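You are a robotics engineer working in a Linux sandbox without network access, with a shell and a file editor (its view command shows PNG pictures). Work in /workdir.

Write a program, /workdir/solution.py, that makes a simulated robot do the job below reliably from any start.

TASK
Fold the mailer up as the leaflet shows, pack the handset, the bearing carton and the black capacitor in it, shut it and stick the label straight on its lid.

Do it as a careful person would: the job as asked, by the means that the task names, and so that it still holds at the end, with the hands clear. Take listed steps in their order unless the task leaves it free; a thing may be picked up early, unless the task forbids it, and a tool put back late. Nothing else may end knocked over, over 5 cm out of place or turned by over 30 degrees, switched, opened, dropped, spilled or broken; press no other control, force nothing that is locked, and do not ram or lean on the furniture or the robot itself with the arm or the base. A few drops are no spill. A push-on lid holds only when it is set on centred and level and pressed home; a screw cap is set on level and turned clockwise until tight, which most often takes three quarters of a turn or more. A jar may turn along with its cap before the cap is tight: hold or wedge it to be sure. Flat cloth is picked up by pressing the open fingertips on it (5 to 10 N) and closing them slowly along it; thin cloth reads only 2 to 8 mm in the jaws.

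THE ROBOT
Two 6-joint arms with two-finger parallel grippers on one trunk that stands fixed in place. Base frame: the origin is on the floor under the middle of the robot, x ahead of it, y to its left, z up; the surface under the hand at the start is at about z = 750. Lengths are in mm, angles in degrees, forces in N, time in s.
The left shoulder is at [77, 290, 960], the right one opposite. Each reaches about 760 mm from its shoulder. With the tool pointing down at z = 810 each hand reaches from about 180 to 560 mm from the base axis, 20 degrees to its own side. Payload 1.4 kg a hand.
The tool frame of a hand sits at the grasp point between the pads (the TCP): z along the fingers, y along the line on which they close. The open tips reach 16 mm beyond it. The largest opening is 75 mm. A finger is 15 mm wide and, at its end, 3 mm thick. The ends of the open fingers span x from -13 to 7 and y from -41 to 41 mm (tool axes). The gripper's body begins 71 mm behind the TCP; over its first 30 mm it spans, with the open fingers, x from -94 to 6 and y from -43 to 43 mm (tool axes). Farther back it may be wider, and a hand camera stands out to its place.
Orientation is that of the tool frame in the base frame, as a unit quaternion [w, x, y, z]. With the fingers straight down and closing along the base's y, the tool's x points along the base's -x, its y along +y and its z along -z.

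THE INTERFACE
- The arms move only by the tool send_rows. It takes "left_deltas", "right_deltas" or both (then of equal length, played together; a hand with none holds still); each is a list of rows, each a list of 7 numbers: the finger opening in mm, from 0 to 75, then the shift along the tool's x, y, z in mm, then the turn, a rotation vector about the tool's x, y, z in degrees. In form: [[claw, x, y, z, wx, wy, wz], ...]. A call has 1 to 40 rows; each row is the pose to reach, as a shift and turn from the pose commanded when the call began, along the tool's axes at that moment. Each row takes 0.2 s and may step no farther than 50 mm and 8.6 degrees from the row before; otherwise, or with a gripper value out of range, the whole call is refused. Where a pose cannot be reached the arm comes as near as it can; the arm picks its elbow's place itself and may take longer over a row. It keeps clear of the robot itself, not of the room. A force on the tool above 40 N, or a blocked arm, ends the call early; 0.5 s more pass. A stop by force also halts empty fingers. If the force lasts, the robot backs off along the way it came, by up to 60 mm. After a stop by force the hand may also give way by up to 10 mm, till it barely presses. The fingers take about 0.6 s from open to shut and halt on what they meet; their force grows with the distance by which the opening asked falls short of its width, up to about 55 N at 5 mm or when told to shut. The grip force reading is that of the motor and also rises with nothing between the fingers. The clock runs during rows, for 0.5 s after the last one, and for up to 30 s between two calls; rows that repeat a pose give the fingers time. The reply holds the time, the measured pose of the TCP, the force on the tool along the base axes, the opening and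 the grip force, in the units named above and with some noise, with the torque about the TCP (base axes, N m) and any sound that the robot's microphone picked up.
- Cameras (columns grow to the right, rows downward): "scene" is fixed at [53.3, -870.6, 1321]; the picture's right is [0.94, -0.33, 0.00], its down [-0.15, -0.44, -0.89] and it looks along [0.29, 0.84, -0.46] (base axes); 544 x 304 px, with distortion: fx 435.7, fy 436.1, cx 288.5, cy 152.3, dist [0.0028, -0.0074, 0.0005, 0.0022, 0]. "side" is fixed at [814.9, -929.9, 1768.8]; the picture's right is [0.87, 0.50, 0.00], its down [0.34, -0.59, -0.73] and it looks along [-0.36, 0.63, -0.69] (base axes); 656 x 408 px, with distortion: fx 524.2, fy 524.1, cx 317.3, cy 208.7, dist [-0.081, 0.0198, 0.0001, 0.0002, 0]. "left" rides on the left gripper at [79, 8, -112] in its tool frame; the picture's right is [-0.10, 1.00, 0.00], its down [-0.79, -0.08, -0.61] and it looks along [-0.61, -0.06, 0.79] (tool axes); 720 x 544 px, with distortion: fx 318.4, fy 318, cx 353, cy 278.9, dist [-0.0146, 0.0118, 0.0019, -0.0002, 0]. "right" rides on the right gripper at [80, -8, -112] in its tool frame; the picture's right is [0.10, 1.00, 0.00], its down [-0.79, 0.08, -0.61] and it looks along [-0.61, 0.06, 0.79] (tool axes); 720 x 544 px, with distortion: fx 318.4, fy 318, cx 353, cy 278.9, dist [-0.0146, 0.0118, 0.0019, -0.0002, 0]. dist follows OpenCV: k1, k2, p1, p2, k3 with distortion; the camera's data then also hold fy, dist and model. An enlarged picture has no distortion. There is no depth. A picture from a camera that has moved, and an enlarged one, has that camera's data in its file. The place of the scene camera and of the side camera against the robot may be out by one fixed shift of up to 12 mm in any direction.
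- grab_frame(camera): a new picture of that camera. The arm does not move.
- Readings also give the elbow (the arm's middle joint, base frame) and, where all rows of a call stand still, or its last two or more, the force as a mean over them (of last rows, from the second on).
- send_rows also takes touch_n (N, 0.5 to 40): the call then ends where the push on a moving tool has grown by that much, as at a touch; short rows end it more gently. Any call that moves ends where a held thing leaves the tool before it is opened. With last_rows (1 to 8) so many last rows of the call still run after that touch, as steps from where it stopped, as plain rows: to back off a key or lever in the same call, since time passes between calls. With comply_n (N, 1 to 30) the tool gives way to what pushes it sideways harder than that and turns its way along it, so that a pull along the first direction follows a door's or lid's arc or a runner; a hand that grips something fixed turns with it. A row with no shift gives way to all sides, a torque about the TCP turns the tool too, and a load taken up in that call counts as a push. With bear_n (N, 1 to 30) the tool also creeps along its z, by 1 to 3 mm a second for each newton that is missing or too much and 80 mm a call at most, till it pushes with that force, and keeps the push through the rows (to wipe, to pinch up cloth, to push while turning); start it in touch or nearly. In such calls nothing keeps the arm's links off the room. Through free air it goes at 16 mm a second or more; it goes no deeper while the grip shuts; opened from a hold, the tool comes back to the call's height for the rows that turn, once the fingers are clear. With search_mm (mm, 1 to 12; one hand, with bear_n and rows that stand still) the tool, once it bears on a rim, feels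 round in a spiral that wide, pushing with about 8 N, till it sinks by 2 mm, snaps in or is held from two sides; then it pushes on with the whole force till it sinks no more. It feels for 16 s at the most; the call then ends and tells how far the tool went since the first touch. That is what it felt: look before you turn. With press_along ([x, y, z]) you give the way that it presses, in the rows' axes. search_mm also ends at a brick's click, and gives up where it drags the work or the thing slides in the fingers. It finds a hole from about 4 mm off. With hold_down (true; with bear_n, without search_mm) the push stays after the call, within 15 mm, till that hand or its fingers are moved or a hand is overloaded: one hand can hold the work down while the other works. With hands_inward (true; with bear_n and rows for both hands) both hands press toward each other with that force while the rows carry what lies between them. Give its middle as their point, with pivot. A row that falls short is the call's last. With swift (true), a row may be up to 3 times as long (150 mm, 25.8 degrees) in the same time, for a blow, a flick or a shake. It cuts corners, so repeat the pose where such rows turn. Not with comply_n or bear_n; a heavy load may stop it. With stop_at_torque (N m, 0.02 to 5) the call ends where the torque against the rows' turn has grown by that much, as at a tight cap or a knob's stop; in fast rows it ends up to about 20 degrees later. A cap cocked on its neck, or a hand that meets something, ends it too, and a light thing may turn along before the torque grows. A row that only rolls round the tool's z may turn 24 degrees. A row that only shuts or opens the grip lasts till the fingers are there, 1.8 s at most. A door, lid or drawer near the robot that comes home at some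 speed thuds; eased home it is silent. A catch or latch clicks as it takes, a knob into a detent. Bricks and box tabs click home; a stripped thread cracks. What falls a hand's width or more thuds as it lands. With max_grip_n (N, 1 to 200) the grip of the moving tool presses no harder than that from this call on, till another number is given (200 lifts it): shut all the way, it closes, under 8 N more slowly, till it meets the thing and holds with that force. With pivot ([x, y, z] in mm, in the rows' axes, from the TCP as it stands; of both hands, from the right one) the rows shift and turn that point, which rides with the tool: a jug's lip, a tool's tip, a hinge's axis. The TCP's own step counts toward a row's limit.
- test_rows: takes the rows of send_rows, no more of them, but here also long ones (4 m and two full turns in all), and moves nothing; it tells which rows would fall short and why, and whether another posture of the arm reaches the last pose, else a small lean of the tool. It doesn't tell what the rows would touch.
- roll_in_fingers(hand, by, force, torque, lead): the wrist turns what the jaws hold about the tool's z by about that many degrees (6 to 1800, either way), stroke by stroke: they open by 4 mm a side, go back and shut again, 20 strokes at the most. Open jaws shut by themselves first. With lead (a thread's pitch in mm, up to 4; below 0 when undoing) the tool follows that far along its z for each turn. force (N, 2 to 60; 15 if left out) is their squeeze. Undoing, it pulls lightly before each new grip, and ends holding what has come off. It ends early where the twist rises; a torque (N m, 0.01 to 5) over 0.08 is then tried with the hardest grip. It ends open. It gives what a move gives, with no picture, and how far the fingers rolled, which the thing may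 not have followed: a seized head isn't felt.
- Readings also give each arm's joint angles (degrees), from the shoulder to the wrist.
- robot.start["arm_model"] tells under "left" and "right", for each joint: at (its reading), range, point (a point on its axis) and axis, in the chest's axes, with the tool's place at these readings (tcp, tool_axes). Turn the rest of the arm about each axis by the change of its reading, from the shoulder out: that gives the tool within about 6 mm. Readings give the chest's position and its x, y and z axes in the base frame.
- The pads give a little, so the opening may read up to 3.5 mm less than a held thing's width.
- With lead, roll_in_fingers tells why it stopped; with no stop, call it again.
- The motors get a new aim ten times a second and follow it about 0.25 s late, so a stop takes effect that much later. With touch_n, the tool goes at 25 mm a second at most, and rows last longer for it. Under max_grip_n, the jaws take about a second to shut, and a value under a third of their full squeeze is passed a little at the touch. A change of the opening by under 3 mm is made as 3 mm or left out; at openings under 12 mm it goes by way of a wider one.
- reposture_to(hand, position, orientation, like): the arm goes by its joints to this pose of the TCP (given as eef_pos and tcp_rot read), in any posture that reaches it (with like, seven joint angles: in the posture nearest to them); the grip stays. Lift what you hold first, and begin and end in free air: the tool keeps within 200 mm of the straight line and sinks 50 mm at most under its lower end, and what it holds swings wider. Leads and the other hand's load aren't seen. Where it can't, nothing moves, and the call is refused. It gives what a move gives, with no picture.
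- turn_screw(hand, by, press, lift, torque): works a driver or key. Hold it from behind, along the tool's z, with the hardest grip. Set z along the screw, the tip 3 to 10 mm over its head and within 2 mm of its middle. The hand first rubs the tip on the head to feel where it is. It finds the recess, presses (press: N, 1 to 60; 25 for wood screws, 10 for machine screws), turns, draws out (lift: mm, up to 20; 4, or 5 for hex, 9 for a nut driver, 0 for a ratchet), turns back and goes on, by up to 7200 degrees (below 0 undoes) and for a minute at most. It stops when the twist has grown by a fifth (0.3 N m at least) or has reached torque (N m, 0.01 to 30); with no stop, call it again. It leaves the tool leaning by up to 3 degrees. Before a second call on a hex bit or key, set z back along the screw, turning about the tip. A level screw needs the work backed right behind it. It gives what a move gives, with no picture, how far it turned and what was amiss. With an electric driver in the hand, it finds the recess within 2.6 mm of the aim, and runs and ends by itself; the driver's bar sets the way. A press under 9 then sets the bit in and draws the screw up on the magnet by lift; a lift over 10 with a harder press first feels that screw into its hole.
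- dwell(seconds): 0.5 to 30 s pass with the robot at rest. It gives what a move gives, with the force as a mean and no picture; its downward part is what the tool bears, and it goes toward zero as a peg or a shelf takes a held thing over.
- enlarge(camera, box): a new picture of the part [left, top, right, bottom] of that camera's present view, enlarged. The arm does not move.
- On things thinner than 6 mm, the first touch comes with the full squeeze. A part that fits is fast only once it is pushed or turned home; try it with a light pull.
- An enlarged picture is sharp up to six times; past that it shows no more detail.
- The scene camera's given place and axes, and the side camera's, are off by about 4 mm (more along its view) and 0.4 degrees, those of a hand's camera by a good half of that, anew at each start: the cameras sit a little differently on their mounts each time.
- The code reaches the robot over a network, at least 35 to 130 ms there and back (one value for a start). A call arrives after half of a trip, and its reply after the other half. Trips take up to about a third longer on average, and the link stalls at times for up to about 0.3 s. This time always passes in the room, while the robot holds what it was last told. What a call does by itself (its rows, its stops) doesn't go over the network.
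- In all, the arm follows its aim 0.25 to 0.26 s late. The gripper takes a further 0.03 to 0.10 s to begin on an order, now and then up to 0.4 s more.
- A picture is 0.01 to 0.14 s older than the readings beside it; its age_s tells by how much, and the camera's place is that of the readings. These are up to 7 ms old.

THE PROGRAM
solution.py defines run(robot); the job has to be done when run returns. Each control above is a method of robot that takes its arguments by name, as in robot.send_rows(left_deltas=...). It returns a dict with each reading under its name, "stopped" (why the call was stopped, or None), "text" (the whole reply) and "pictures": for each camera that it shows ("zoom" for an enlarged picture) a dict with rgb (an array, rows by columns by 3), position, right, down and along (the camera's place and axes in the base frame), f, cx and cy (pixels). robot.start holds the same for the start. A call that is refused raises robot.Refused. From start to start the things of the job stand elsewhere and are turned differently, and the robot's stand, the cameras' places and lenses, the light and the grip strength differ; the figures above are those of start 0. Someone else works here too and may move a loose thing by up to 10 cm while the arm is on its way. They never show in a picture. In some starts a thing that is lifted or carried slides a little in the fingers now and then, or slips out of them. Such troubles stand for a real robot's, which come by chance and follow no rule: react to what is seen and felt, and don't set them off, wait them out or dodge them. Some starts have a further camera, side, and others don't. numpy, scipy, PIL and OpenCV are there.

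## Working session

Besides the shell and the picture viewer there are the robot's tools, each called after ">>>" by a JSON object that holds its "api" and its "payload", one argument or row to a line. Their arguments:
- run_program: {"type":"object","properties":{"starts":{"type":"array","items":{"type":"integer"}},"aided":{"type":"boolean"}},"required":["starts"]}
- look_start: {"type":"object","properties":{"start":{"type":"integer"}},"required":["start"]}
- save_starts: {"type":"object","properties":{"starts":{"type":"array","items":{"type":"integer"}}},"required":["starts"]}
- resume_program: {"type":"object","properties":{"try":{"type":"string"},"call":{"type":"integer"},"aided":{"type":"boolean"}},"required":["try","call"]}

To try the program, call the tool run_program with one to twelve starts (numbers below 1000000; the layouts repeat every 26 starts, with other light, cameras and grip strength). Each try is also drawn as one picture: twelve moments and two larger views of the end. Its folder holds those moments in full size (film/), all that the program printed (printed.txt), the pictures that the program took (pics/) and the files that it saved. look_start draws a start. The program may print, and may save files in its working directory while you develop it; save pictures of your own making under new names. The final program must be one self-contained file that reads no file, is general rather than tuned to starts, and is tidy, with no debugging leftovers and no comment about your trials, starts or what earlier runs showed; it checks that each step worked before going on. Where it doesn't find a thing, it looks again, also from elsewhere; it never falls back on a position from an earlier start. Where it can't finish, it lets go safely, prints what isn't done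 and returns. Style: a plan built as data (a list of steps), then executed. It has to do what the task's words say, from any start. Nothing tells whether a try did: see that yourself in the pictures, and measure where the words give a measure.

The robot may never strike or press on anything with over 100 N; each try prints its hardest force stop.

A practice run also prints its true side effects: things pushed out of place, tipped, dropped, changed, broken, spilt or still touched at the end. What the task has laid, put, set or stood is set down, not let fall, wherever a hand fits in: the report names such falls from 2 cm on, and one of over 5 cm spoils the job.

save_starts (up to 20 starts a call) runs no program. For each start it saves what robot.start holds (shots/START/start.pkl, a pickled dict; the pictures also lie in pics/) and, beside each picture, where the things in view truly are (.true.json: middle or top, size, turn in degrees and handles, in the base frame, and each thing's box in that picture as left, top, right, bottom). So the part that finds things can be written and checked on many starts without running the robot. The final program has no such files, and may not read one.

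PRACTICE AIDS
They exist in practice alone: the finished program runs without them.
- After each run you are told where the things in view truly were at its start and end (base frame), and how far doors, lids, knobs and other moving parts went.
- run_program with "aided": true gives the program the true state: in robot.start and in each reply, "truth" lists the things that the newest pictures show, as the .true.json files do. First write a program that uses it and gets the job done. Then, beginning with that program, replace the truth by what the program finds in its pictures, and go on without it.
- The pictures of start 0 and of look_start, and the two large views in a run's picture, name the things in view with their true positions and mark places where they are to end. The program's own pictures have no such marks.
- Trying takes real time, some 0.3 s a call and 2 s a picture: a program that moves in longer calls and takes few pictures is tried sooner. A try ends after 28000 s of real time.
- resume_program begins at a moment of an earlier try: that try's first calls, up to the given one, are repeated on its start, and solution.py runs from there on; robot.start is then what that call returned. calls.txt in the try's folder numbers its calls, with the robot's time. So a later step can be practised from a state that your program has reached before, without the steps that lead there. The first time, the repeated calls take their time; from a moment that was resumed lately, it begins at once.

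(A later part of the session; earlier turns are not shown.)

View /workdir/dev/m.png

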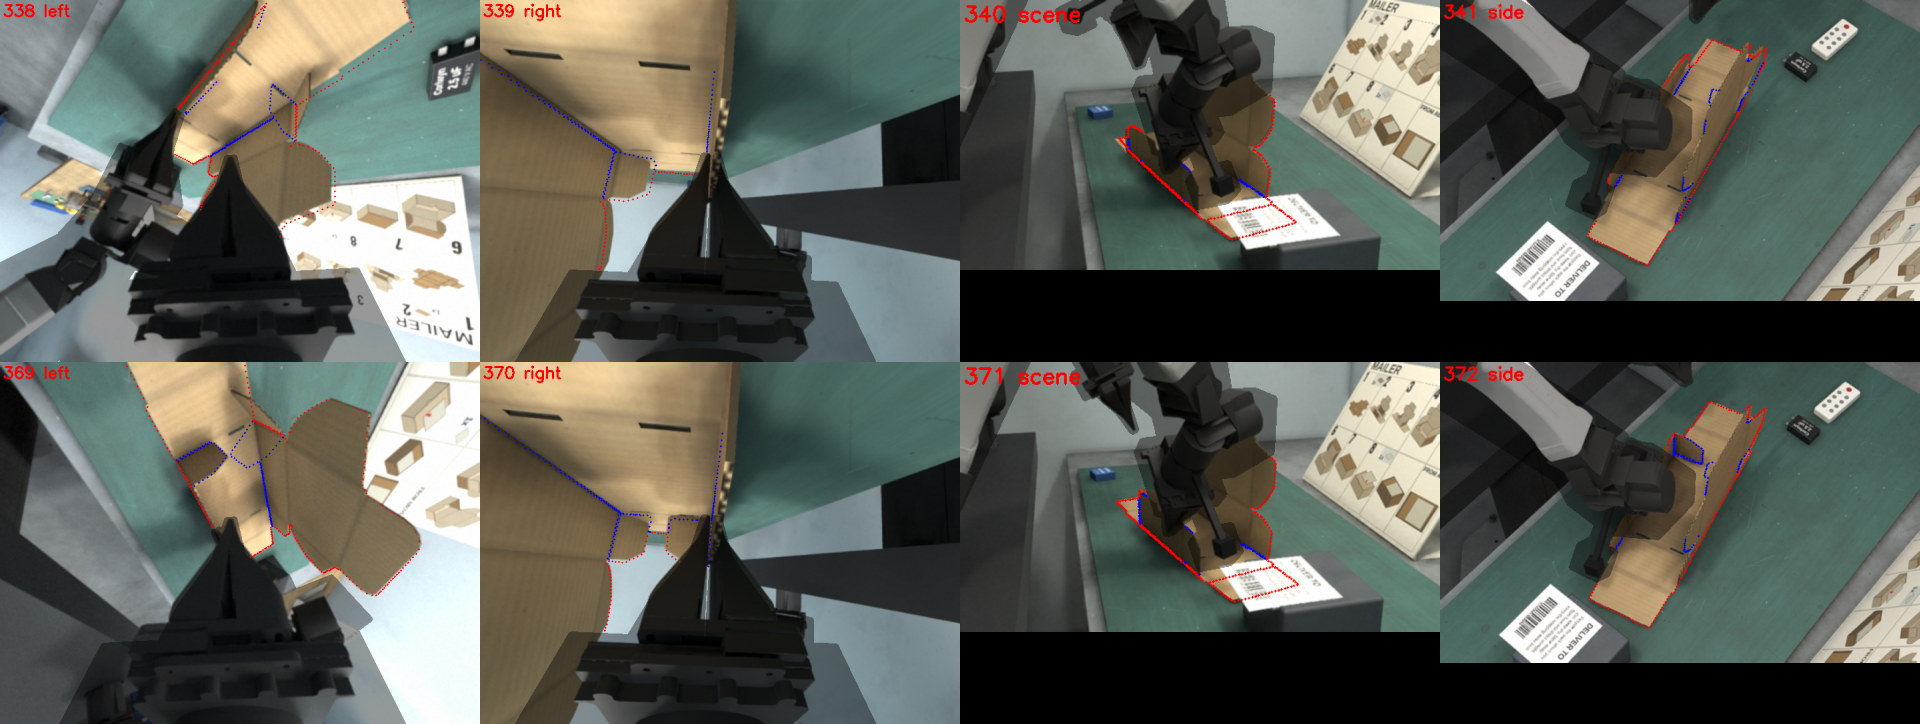

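```bash
cd /workdir && wc -l sol/*.py && cat sol/80_fold.py
```

```text
   155 sol/10_geometry.py
   216 sol/20_arm.py
   120 sol/30_mailer.py
   351 sol/40_vision.py
   376 sol/50_cell.py
   146 sol/60_survey.py
   276 sol/70_skills.py
   546 sol/80_fold.py
   178 sol/82_pack.py
   155 sol/84_shut.py
   142 sol/86_label.py
   119 sol/90_plan.py
  2780 total
# ---------------------------------------------------------------------------- lifting the blank off the board

OVERHANG = 35
SEESAW_TILT = 17
FRONT_BENDS = (70, 64, 58, 52)
FIRST_BEND = 64
UPRIGHT = 74        # from this angle on, the side walls will draw a wall or an ear upright
PIN_LEAVES = 125
WING_SPOT = (186, 120)


def overhang(cell, floor):
    """How far the front wall's right corner stands out over the board's edge."""
    return cell.edge - apply(floor, (-118, -83, 0))[0]


def tipping_yaws(cell):
    """Between these yaws the left hand reaches the wing and the right one keeps clear of the robot's stand."""
    return np.interp(cell.edge, (250, 350), (-19.5, -16)), np.interp(cell.edge, (200, 250), (-7.5, -3))


def ready_to_tip(cell, floor):
    least, most = tipping_yaws(cell)
    return abs(overhang(cell, floor) - OVERHANG) < 8 and least < yaw_of(floor) < most


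@lru_cache(maxsize=None)
def blank_rim():
    """Points on the flat blank's outline that a fingertip can stand beside, and the outward directions."""
    points, outward = (np.vstack(part) for part in zip(*map(panel_edges, PANELS)))
    covered = lambda spots: np.any([inside(panel[3], spots) for panel in PANELS.values()], axis=0)
    along = np.cross(UP, outward)
    rim = ~covered(points + 4 * outward)
    free = rim.copy()
    for sideways in (-14, 0, 14):
        free &= covered(points - 3 * outward + sideways * along)
        for out in (5, 18, 30):
            free &= ~covered(points + out * outward + sideways * along)
    return points[rim], points[free], outward[free]


def slide_room(cell, floor, pivot, angle):
    """How near the blank comes to anything else while it turns about a pivot."""
    things = [apply(T, block_cloud((-l / 2, l / 2), (-w / 2, w / 2), (0, 0), 15))
              for name, T in cell.items.items() for l, w, _ in [ITEMS[name][0]]]
    things = np.vstack(things + [apply(cell.label, block_cloud(*FEEDER[:2], (0, 0), 15))])[:, :2]
    rooms = []
    for part in np.linspace(0, angle, int(abs(angle) / 6) + 2)[1:]:
        moved = about(pivot, rz(part)) @ floor
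        rim = apply(moved, blank_rim()[0][::2])[:, :2]
        rooms += [np.linalg.norm(rim[:, None] - things, axis=2).min(), cell.edge + BOARD_DEPTH + 25 - rim[:, 0].max(),
                  rim[:, 0].min() - cell.edge + 90]
    return min(rooms)


def turns_that_ready(cell, floor):
    """Turns about a point of the blank that leave it ready to be tipped: (cost, pivot, angle)."""
    spots = [(0, 198), (0, 160), (0, 110), (0, 50), (0, -50), (0, -110), (0, -160), (0, -198), (-90, 105), (-90, 0),
             (87, 105), (87, 0), (87, -105), (185, 105), (185, 0), (185, -105)]
    turns = []
    for pivot in apply(floor, np.c_[spots, np.full(len(spots), CARD / 2)]):
        angles = np.arange(*np.add(tipping_yaws(cell), (2, -2)), 0.25) - yaw_of(floor)
        misses = np.array([abs(overhang(cell, about(pivot, rz(a)) @ floor) - OVERHANG) for a in angles])
        if misses.min() < 2 and pivot[0] > cell.edge + 25:
            angle = angles[misses.argmin()]
            room = slide_room(cell, floor, pivot, angle)
            end = about(pivot, rz(angle)) @ floor
            cost = max(0, 25 - room) ** 2 / 10 + 0.5 * abs(yaw_of(end) + 11) + 0.05 * abs(end[1, 3]) + 0.1 * abs(angle)
            turns.append((cost, pivot, angle))
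    return sorted(turns, key=lambda turn_: turn_[0])


def turns_toward_ready(cell):
    """The turns to try next, best first; where one will not do, the first of two."""
    floor = cell.mailer.floor
    turns = turns_that_ready(cell, floor)
    if turns and turns[0][0] < 25:
        return turns
    for spot, yaw in product(product((-30, 30, 87, 150), (-60, 0, 60)), (-35, -20, 0, 12)):
        pivot, angle = apply(floor, (*spot, CARD / 2)), yaw - yaw_of(floor)
        second = turns_that_ready(cell, about(pivot, rz(angle)) @ floor) if abs(angle) > 4 else []
        if second:
            cost = max(0, 25 - slide_room(cell, floor, pivot, angle)) ** 2 / 10 + 0.1 * abs(angle)
            turns.append((8 + cost + second[0][0], pivot, angle))
    return sorted(turns, key=lambda turn_: turn_[0])


def plan_turn(cell, pivot, angle):
    """Which hand pushes the blank's edge to turn it, its poses, and the ways that it pushes."""
    _, points, outward = blank_rim()
    points, outward = apply(cell.mailer.floor, points), outward @ cell.mailer.floor[:3, :3].T
    ways = np.sign(angle) * np.cross(UP, points - pivot)
    levers = np.linalg.norm(ways, axis=1)
    square = -(ways * outward).sum(1) / levers
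    motions = [about(pivot, rz(a)) for a in np.linspace(0, angle, int(abs(angle) / 12) + 2)]
    for i in np.argsort(-square ** 4 * np.minimum(levers, 300))[:40:3]:
        spots = [apply(motion, (*points[i, :2], BOARD_Z)) for motion in motions]
        pushes = [-motion[:3, :3] @ outward[i] for motion in motions]
        if square[i] < 0.8 or min(spot[0] for spot in spots) < cell.edge + 20:
            continue
        hand = 'left' if np.mean(spots, axis=0)[1] > pivot[1] else 'right'

        def place(rotation, k):
            j = max(0, k - 2)
            T = standing(spots[j], rotation)
            T = pose(-pushes[j] * (((apply(T, FINGER_ENDS) - spots[j]) @ pushes[j]).max() + 9 * (k < 2))) @ T
            return raised(T, 25 * (k == 0)) if abs(rotation[:, 2] @ pushes[j]) < 0.4 else None

        rotations = leaning(cell, (0, 15, 30))
        scenes = [cell.obstacles(hand, without=('other hand',))] * (len(spots) + 2)
        try:
            poses = cell.choose(hand, rotations, place, scenes, change=swivel_costs(rotations),
                                penalties=np.array([10 * (1 + R[2, 2]) for R in rotations]))
        except Trouble:
            continue
        pin = pin_pose(cell, OTHER[hand], [pivot], toward=(0, -SIGN[hand], 3), without=('other hand',), beside=swept_by(cell, hand, poses))
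        return hand, poses[1:], pushes, pin
    raise Trouble('no edge of the blank can be pushed')


def look_at_flat_blank(cell, hand, doubt=(15, 15, 0.3, 0.2, 0.2, 5)):
    cell.travel(hand, cell.vantage(hand, cell.mailer.point('floor', 0, 40 * SIGN[hand]), 300))
    cell.look([hand], floor_doubt=doubt)


def slide_to_edge(cell):
    """Turn the blank about a fingertip until its right front corner stands out over the board's edge."""
    for _ in range(6):
        if ready_to_tip(cell, cell.mailer.floor):
            return
        for _, pivot, angle in turns_toward_ready(cell)[:12]:
            try:
                hand, poses, pushes, pin = plan_turn(cell, pivot, angle)
                break
            except Trouble:
                continue
        else:
            break
        park(cell, hand)
        come_down(cell, OTHER[hand], pin, 7)
        come_down(cell, hand, poses[0], 4)
        force = 3.0
        cell.glide(hand, poses[1:], force * np.array(pushes) - 4 * UP, 50)
        for _ in range(2):
            force = float(np.clip(force + 0.8 * cell.push_force(hand, pushes[-1]), 1, 10))
            cell.glide(hand, poses[-1:], force * pushes[-1] - 4 * UP, 50)
        lift_off(cell, hand)
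        lift_off(cell, OTHER[hand])
        cell.mailer = cell.mailer.moved(about(pivot, rz(angle)))
        park(cell, OTHER[hand])
        look_at_flat_blank(cell, hand)
    raise Trouble('the blank cannot be slid to the edge of the board')


def tipped(cell, tilt):
    return cell.mailer.moved(about((cell.edge, 0, BOARD_Z), ry(-tilt)))


def tip_blank(cell):
    """Press the overhanging corner down, so that the lid rises off the board."""
    spot = (-108, -72, CARD / 2)
    flat, high = cell.mailer, tipped(cell, SEESAW_TILT)
    T = pin_pose(cell, 'right', [flat.point('front', *spot)], [high], leans=(0, 12, 24, 34), without=('other hand',))
    park(cell, 'right')
    cell.travel('left', cell.vantage('left', high.point('lid', 130, 60), 280, heading=-70, lean=40, mailer=tipped(cell, 30),
                                     beside=swept_by(cell, 'right', [T, raised(T, 25)])))
    come_down(cell, 'right', T, 1)
    lowered = pose(high.point('front', *spot) - flat.point('front', *spot)) @ T
    push_through(cell, 'right', [lowered], [-4 * UP], speed=20)
    cell.mailer = high
    cell.look(['left'], floor_doubt=(8, 8, 10, 2, 7, 3))


def drawn_in(cell):
    return pose((max(0, 250 - cell.edge), 0, 0))


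def laid_flat(cell):
    """The tipped blank with its floor back on the board, clear of the robot's stand."""
    normal = cell.mailer.floor[:3, 2]
    back = about((cell.edge, cell.mailer.floor[1, 3], BOARD_Z), turn(np.degrees(np.cross(normal, UP))))
    return cell.mailer.moved(drawn_in(cell) @ back).level()


def hinged(flat, angle):
    """The blank swung up about its front crease."""
    return Mailer(flat.floor @ about(PANELS['front'][1], ry(-angle)), flat.angles | {'front': angle})


def take_wing(cell):
    """Take the raised blank by its left wing, with a grip that can swing it far up."""
    flat = laid_flat(cell)
    plan = lambda bend: pinch_poses(cell, 'left', 'left wing', WING_SPOT, [cell.mailer, hinged(flat, 28), hinged(flat, bend)],
                                    range(-100, -39, 3), [27], [-1], 75, ('other hand',))
    pinch(cell, 'left', first_way(plan, FRONT_BENDS)[1], 75)
    cell.mailer = cell.mailer.folded({'left wing': 27})
    lift_off(cell, 'right')


def bend_front_wall(cell):
    """Hold the front wall down and swing the rest up, so that the wall will stand off the board."""
    flat, follow = laid_flat(cell), holding(cell, 'left', 'left wing')
    cell.mailer = hinged(flat, 16)
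    cell.glide('left', [follow(cell.mailer)])

    def plan(bend):
        states = [hinged(flat, angle) for angle in np.linspace(16, bend, 5)]
        poses = [follow(state) for state in states]
        if joint_margin(cell.arms['left'].readings_for(poses[-1])) < 2:
            raise Trouble('the left hand cannot swing the blank up')
        spots = [flat.point('front', -70, y, CARD / 2) for y in (45, 25)]
        return states, poses, pin_pose(cell, 'right', spots, states, beside=swept_by(cell, 'left', poses))

    states, poses, pin = first_way(plan, FRONT_BENDS)
    come_down(cell, 'right', pin, PIN_FORCE + 2)
    cell.glide('left', poses[1:], [2.7 * state.floor[:3, 2] for state in states[1:]], wait=3)
    cell.glide('left', poses[:1:-1], ZERO, 90)
    lift_off(cell, 'right')
    cell.glide('left', poses[1:2])
    cell.mailer = states[1].folded({'front': sprung_back(states[-1].angles['front']) - 2})


def carry(cell, hand, panel, wish, suits, lift=35):
    """Carry the mailer by a held panel to the free place that is nearest to a wish (x, y, yaw) and suits."""
    arm, start, follow = cell.arms[hand], cell.mailer, holding(cell, hand, panel)
    here = place_of(start)
    moved = lambda place: start.moved(lying(*place) @ inv(lying(*here)))
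    things = cKDTree(cell.obstacles(hand, without=('other hand', *PANELS)))
    cloud = apply(inv(lying(*here)), thinned(np.vstack([start.cloud(), Mailer(lying(*here), start.angles).cloud()]), 10))
    room = lambda floor: things.query(apply(floor, cloud), distance_upper_bound=30)[0].min()
    least = min(12, room(lying(*here)) - 2)
    places = [here] + [place for place in product(wish[0] + np.arange(-45, 46, 15), wish[1] + np.arange(-120, 121, 15),
                                                  wish[2] + np.arange(-12, 13, 6)) if place[0] > cell.edge + 75]
    costs = [off_place(place, wish) + 3 * max(0, 30 - room(lying(*place))) + 15 * (place != here) for place in places]
    for _, place in sorted(zip(costs, places))[:60]:
        floors = [raised(blend(lying(*here), lying(*place), t), lift) for t in np.linspace(0, 1, 6)] + [lying(*place)]
        poses = [follow(start.moved(floor @ inv(lying(*here)))) for floor in floors] if place != here else []
        if all(joint_margin(arm.readings_for(T)) > 4 and room(floor) > least for T, floor in zip(poses, floors)) and suits(place):
            if poses:
                cell.glide(hand, poses, ZERO, 80)
            cell.mailer = moved(place)
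            return
    raise Trouble('there is no good place for the mailer')


def back_swing(cell, mailer, start, end, opening=0):
    """The states in which the back wall is folded over, and the poses of the hand that holds the wing."""
    states = stages(mailer.folded({'back': start}), 'back', PIN_LEAVES, 16)
    states += stages(states[-1], 'back', end, 10)[1:]
    return states, pinch_poses(cell, 'left', 'left wing', WING_SPOT, states, range(-135, -104, 10), range(-30, 41, 10),
                               [-1], opening, ('other hand',))


def work_place(cell):
    """Where both hands have room to work on the blank: x, y and yaw."""
    return 425, max(np.clip(cell.end - 380, -50, 0), cell.label[1, 3] + 310), 0


def place_off_feeder(cell):
    """Far enough from the label's feeder for the right hand to get under the right flap."""
    return 425, max(work_place(cell)[1], cell.label[1, 3] + 390), 0


def packing_place(cell):
    return 425, min(work_place(cell)[1], 0), 0


def off_place(place, wish):
    return abs(np.subtract(place, wish)) @ (1, 0.5, 2)


def place_of(mailer):
    return *mailer.floor[:2, 3], mailer.yaw()


def carry_blank(cell):
    suits = lambda place: possible(back_swing, cell, Mailer(lying(*place), cell.mailer.angles), FIRST_BEND, overfold(92))
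    watch(cell, 'right')
    carry(cell, 'left', 'left wing', work_place(cell), suits)
    watch(cell, 'right')
    cell.look(['right'], {'front': 5, 'back': 3, 'lid': 3}, (8, 8, 8, 3, 3, 3))


def floor_points(cell, *spots):
    return [cell.mailer.point('floor', x, y, CARD / 2) for x, y in spots]


def pin_under_lid(cell):
    states = stages(cell.mailer.folded({'back': 70}), 'back', PIN_LEAVES, 10)
    points = floor_points(cell, (5, -50), (0, -68), (-10, -60), (-20, -60))
    return pin_pose(cell, 'right', points, states, (35, 43, 51), (-0.5, -1, 1))


def swing_wing(cell):
    follow, states = holding(cell, 'left', 'left wing'), stages(cell.mailer, 'back', FIRST_BEND, 12)[1:]
    cell.glide('left', [follow(state) for state in states], [3.4 * state.poses['lid'][:3, 2] for state in states])
    cell.mailer = states[-1]


def bend_back_wall(cell):
    """Press the floor down and swing the wing up as far as this grip allows."""
    high, follow = cell.mailer, holding(cell, 'left', 'left wing')
    front = high.point('floor', -56, 0)
    flat = Mailer(lying(*front[:2], high.yaw()) @ pose((56, 0, 0)), high.angles)
    lowering = [Mailer(blend(high.floor, flat.floor, t), flat.angles | {'back': 32 * t}) for t in (0.33, 0.67, 1)]
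    cell.mailer = lowering[-1]
    T = pin_under_lid(cell)
    cell.mailer = high
    presses = [pose(apply(state.floor @ inv(flat.floor), apply(T, TIP)) - apply(T, TIP)) @ T for state in (high, *lowering)]
    cell.travel('right', raised(presses[0], 25), 0)
    cell.glide('right', presses[:1])
    cell.drive({'right': cell.path_through('right', presses[1:], -8 * UP),
                'left': cell.path_through('left', [follow(state) for state in lowering])}, 40)
    cell.glide('right', [T], -PIN_FORCE * UP)
    cell.mailer = lowering[-1]
    swing_wing(cell)
    snap(cell, 'swung', ('side',)); tipinfo(cell, 'left'); tipinfo(cell, 'right')


def retake_wing(cell):
    """Take the wing again if it was lost while the lid was still low."""
    if not cell.pinches('left') and cell.mailer.angles['back'] < 50:
        states = stages(cell.mailer, 'back', FIRST_BEND, 22)
        bend = cell.mailer.angles['left wing'] + 12
        grip = pinch_poses(cell, 'left', 'left wing', WING_SPOT, states, range(-120, -39, 4), [bend], [-1], 50, ('other hand',))[1]
        come_down(cell, 'right', pin_under_lid(cell), PIN_FORCE)
        pinch(cell, 'left', grip, 50)
        cell.mailer = cell.mailer.folded({'left wing': bend})
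        swing_wing(cell)


def raise_back_wall(cell):
    """Shift the grip and fold the lid far over the floor; the finger that holds the floor leaves on the way."""
    if cell.pinches('left'):
        states, poses = back_swing(cell, cell.mailer, FIRST_BEND, overfold(90))
        cell.grip('left', 14)
        cell.glide('left', poses[:1], 3 * states[0].poses['lid'][:3, 2])
    else:
        states, (_, _, *poses) = back_swing(cell, cell.mailer, cell.mailer.angles['back'], overfold(90), 50)
        come_down(cell, 'right', pin_under_lid(cell), PIN_FORCE)
        pinch(cell, 'left', poses[0], 50)
    squeeze(cell, 'left', PINCH_FORCE + 10)
    snap(cell, 'regrasped', ('side',)); tipinfo(cell, 'left'); tipinfo(cell, 'right')
    pinned = sum(state.angles['back'] <= PIN_LEAVES for state in states)
    forces = [3.8 * state.poses['lid'][:3, 2] - 2 * UP for state in states]
    cell.glide('left', poses[1:pinned], forces[1:pinned])
    cell.mailer = states[pinned - 1]
    snap(cell, 'pin leaves', ('side',)); tipinfo(cell, 'left'); tipinfo(cell, 'right')
    T = cell.arms['right'].target()
    cell.glide('right', [T, backed(raised(T, 8), 110)], ZERO, 90)
    cell.mailer = states[-1]
    watch(cell, 'right')
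    snap(cell, 'unpinned')
    cell.glide('left', poses[pinned:], -5 * UP, wait=1)
    snap(cell, 'over', ('scene', 'side', 'right')); tipinfo(cell, 'left')
    cell.wait(4)
    rest = sum(state.angles['back'] < 86 for state in states)
    cell.glide('left', poses[rest:][::-1], ZERO)
    cell.mailer = states[rest].folded({'left wing': 0})
    let_go(cell, 'left')
    cell.mailer = cell.mailer.folded({'back': 88})
    watch(cell, 'left')
    cell.look(HANDS, {'back': 10, 'lid': 6, 'left wing': 12})


def raise_front_wall(cell):
    """Hold the blank down and push the wall over in line with that finger, so that the blank does not turn."""
    states = stages(cell.mailer, 'front', overfold(87))
    T = pin_pose(cell, 'left', floor_points(cell, (26, 93), (22, 93)), states, (34, 42, 51), (0.2, 1, 0))
    come_down(cell, 'left', T, PIN_FORCE + 2)
    fold_over(cell, 'right', 'front', [(-107, 62), (-98, 62)], 87, UPRIGHT, {'back': 3, 'left front ear': 10, 'right front ear': 10})
    lift_off(cell, 'left')
    watch(cell, 'left')
    cell.look(HANDS, {'front': 3, 'back': 3, 'left front ear': 5, 'right front ear': 5})


def hold_box(cell, hand):
    """Pinch the front wall on the hand's own side and press the box onto the board."""
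    if cell.pinches(hand):
        return
    s = SIGN[hand]
    states = [cell.mailer, tilted(cell.mailer, OTHER[hand], CURL[0][0])]
    plan = lambda lean: pinch_poses(cell, hand, 'front', (-102, 41 * s), states, [-s * lean], [89], opening=30)
    grip = first_way(plan, (45, 38, 30))[1]
    pinch(cell, hand, grip)
    cell.glide(hand, [grip], -PIN_FORCE * UP)
    cell.mailer = cell.mailer.folded({'front': 89})
    cell.look(HANDS, {'front': 3}, (4, 4, 0.3, 0.2, 0.2, 2.5))


def release_box(cell, hand):
    if cell.pinches(hand):
        cell.glide(hand, [cell.arms[hand].target()], ZERO)
        let_go(cell, hand)
    watch(cell, hand)
    cell.look(HANDS, {'front': 3, 'back': 3, 'lid': 3})


def shift_box(cell, hand, place):
    """Draw the held box to a place, unless it is about there."""
    wish = place(cell)
    if off_place(place_of(cell.mailer), wish) > 20 or place_of(cell.mailer)[1] < wish[1] - 12:
        park(cell, OTHER[hand])
        cell.glide(hand, [cell.arms[hand].target()], ZERO)
        carry(cell, hand, 'front', wish, lambda found: found[1] > wish[1] - 12, 4)
        cell.glide(hand, [cell.arms[hand].target()], -PIN_FORCE * UP)
        watch(cell, OTHER[hand])
        cell.look(HANDS, {'front': 3, 'back': 3, 'lid': 3})


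def fold_back_ear(cell, side):
    """Push low, lest the wall tips the ear into the flap, and rub downward at the end, lest the wall falls back."""
    s, box = SIDES[side], cell.mailer
    rotations = [aim(box.yaw() - s * heading, lean, s * spin)
                 for heading, lean, spin in product(range(0, 106, 15), (25, 35, 45, 55, 62), range(45, 136, 15))]
    lid = box.folded({'back': box.angles['back'] + 4}).cloud(set(PANELS) - {'lid', 'tuck', f'{side} wing'})
    fold_over(cell, side, f'{side} back ear', [(x, 116 * s) for x in (77, 77, 68)], 88, UPRIGHT, {'back': 10, 'front': 2},
              rotations=rotations, beside=lid)


def fold_front_ear(cell, side):
    fold_over(cell, side, f'{side} front ear', [(-73, 120 * SIDES[side])], 88, UPRIGHT, {'back': 3, 'front': 2})


def square_back_wall(cell, side):
    """A folded wall gives easily backward; push it upright again by the lid's wing."""
    if cell.mailer.angles['back'] > 81:
        return
    wing = f'{side} wing'
    states = stages(cell.mailer, 'back', 95, 10)
    forces = [1.2 * state.poses[wing][:3, 2] for state in states]
    poses = sweep_poses(cell, side, wing, (180, 100 * SIDES[side]), states, forces, leaning(cell, (45, 57, 70)))
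    cell.travel(side, poses[0], 0)
    cell.glide(side, poses[1:3])
    cell.glide(side, poses[3:], forces[1:], 40, wait=0.6)
    cell.mailer = states[-1]
    snap(cell, 'squared'); tipinfo(cell, side)
    cell.glide(side, poses[-2::-1], ZERO)
    cell.mailer = cell.mailer.folded({'back': 86})
    watch(cell, side)
    cell.look(HANDS, {'back': 10, 'lid': 5, wing: 8})


CURL = ((11, 0, 0), (7, 9, 7), (3, 18, 13), (0, 28, 20), (0, 45, 28), (0, 62, 34), (0, 78, 38), (0, 90, 42))
ROLL = ((42, 52, 14), (70, 54, 14), (92, 54, 14), (112, 48, 12), (135, 38, 7), (157, 22, 0))


def tilted(mailer, side, angle):
    """The box with one side raised."""
    s = SIDES[side]
    return Mailer(mailer.floor @ about((0, -87 * s, 0), rx(s * angle)), mailer.angles)


def curled(mailer, side, outer, inner):
    return mailer.folded({f'{side} outer': outer, f'{side} top': inner / 2, f'{side} inner': inner / 2})


def rolled_in(cell, side):
    angles = cell.mailer.angles
    return angles[f'{side} outer'] > 83 and angles[f'{side} top'] + angles[f'{side} inner'] > 164


def roll_poses(cell, side):
    """How the jaws straddle a raised wall while one finger rolls its inner wall over; the last pose squeezes it."""
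    s, box = SIDES[side], cell.mailer
    states = [curled(box, side, 90, inner) for inner, _, _ in ROLL] + [curled(box, side, 90, 180)]
    handled = tuple(f'{side} {part}' for part in ('outer', 'top', 'inner', 'front ear', 'back ear'))

    def place(lean, k):
        R = box.floor[:3, :3] @ rx(-s * ROLL[k][2] if k < len(ROLL) else 0) @ aim(0, lean, 0)
        if k == len(ROLL):
            return standing(box.point('floor', 0, 83.5 * s, 22), R)
        touch = standing(states[k].point(f'{side} inner', 0, 191 * s, -CARD / 2), R, -states[k].poses[f'{side} inner'][:3, 2])
        return touch @ pose((0, s * ROLL[k][1] / 2, 0))

    return states, cell.choose(side, range(8, 37, 4), place, [cell.obstacles(side, state, handled) for state in states],
                               [opening for _, opening, _ in ROLL] + [10], forces=[ZERO] * len(ROLL) + [-20 * UP])


def seat_tabs(cell, hand, T):
    """Squeeze the rolled wall shut and slide the fingers down it till both tabs click into the floor."""
    wanted = cell.clicks + 2
    for force in (7, 10, 7, 12):
        cell.arms[hand].opening = 0
        insist(cell, hand, T, ZERO, 20, wait=1.2, max_grip_n=15)
        snap(cell, 'squeezed', (OTHER[hand],)); tipinfo(cell, hand)
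        insist(cell, hand, raised(T, -14), -1.8 * force * UP, 15, wait=0.6, max_grip_n=force)
        snap(cell, 'slid', (OTHER[hand],)); tipinfo(cell, hand)
        cell.glide(hand, [cell.arms[hand].tool()], ZERO)
        if cell.clicks >= wanted:
            return
        cell.grip(hand, 16)
        cell.glide(hand, [raised(T, 4)])
    raise Trouble('the tabs do not click into the floor')


def lift_flap(cell, side, follow):
    """Tilt the held box till its flap is seen high enough for a fingertip to get under it; gives the hand's tilt."""
    holder, box, tilt = OTHER[side], cell.mailer, CURL[0][0]
    cell.mailer = tilted(box, side, tilt).folded({f'{holder} outer': max(tilt / 2, box.angles[f'{holder} outer'])})
    height = lambda: cell.mailer.point(f'{side} inner', 0, 212 * SIDES[side])[2]
    wanted = height()
    cell.glide(holder, [follow(box)], ZERO)
    for _ in range(4):
        cell.glide(holder, [follow(tilted(box, side, tilt))], ZERO)
        cell.settle(holder)
        cell.look(HANDS, {'front': 3, f'{side} outer': 2}, (3, 3, 4, 4, 4, 2))
        report(cell, 'tilt %.1f lack %.1f' % (tilt, wanted - height()))
        if height() > wanted - 6:
            return tilt
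        tilt += min(5, (wanted - height()) / 5)
    raise Trouble(f'the {side} flap does not come off the board')


def roll_side(cell, side):
    """Tilt the box to get a finger under the flap, curl the flap in over the ears and squeeze it home."""
    holder, s, box, panel = OTHER[side], SIDES[side], cell.mailer, f'{side} inner'
    follow, inward = holding(cell, holder, 'front', True), -s * box.floor[:3, 1]
    resistance = lambda states: np.array([state.poses[panel][:3, 2] * (1 + state.angles[panel] / 14) for state in states])
    rolled, rolls = roll_poses(cell, side)
    states = [tilted(curled(box, side, outer, inner), side, tilt) for tilt, outer, inner in CURL]
    lowered, forces = sum(tilt > 0 for tilt, _, _ in CURL), resistance(states)
    scale = lift_flap(cell, side, follow) / CURL[0][0]
    lowering = [follow(tilted(box, side, scale * tilt)) for tilt, _, _ in CURL[1:lowered + 1]]
    poses = sweep_poses(cell, side, panel, (0, 191 * s), states, forces, ending=rolls[0][:3, :3])
    cell.travel(side, poses[0], 0)
    cell.glide(side, poses[1:3])
    cell.drive({side: cell.path_through(side, poses[3:lowered + 3], forces[1:lowered + 1]),
                holder: cell.path_through(holder, lowering)}, 40)
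    cell.glide(holder, [follow(box)], -PIN_FORCE * UP)
    cell.glide(side, poses[lowered + 3:], forces[lowered + 1:])
    drift = pose((cell.arms[holder].tip() - apply(follow(box), TIP)) * (1, 1, 0))
    cell.mailer = states[-1].moved(drift)
    cell.look([holder], {f'{side} top': 8, panel: 8}, (3, 3, 0.3, 0.2, 0.2, 2))
    drift = cell.mailer.floor @ inv(box.floor)
    snap(cell, 'upright', ()); tipinfo(cell, side)
    forces = resistance(rolled) + 2.5 * inward
    cell.arms[side].opening = 13
    for k, (inner, opening, _) in enumerate(ROLL):
        insist(cell, side, drift @ rolls[k], forces[k] if inner < 120 else -3 * UP, 40, opening=opening)
    cell.glide(holder, [cell.arms[holder].tool()], -2 * UP)
    cell.mailer = rolled[-1].moved(drift)
    seat_tabs(cell, side, drift @ rolls[-1])
    let_go(cell, side, 30, 75)
    watch(cell, side)
    cell.look(HANDS, {f'{side} outer': 3, f'{side} inner': 8, 'back': 2, 'lid': 3})
```

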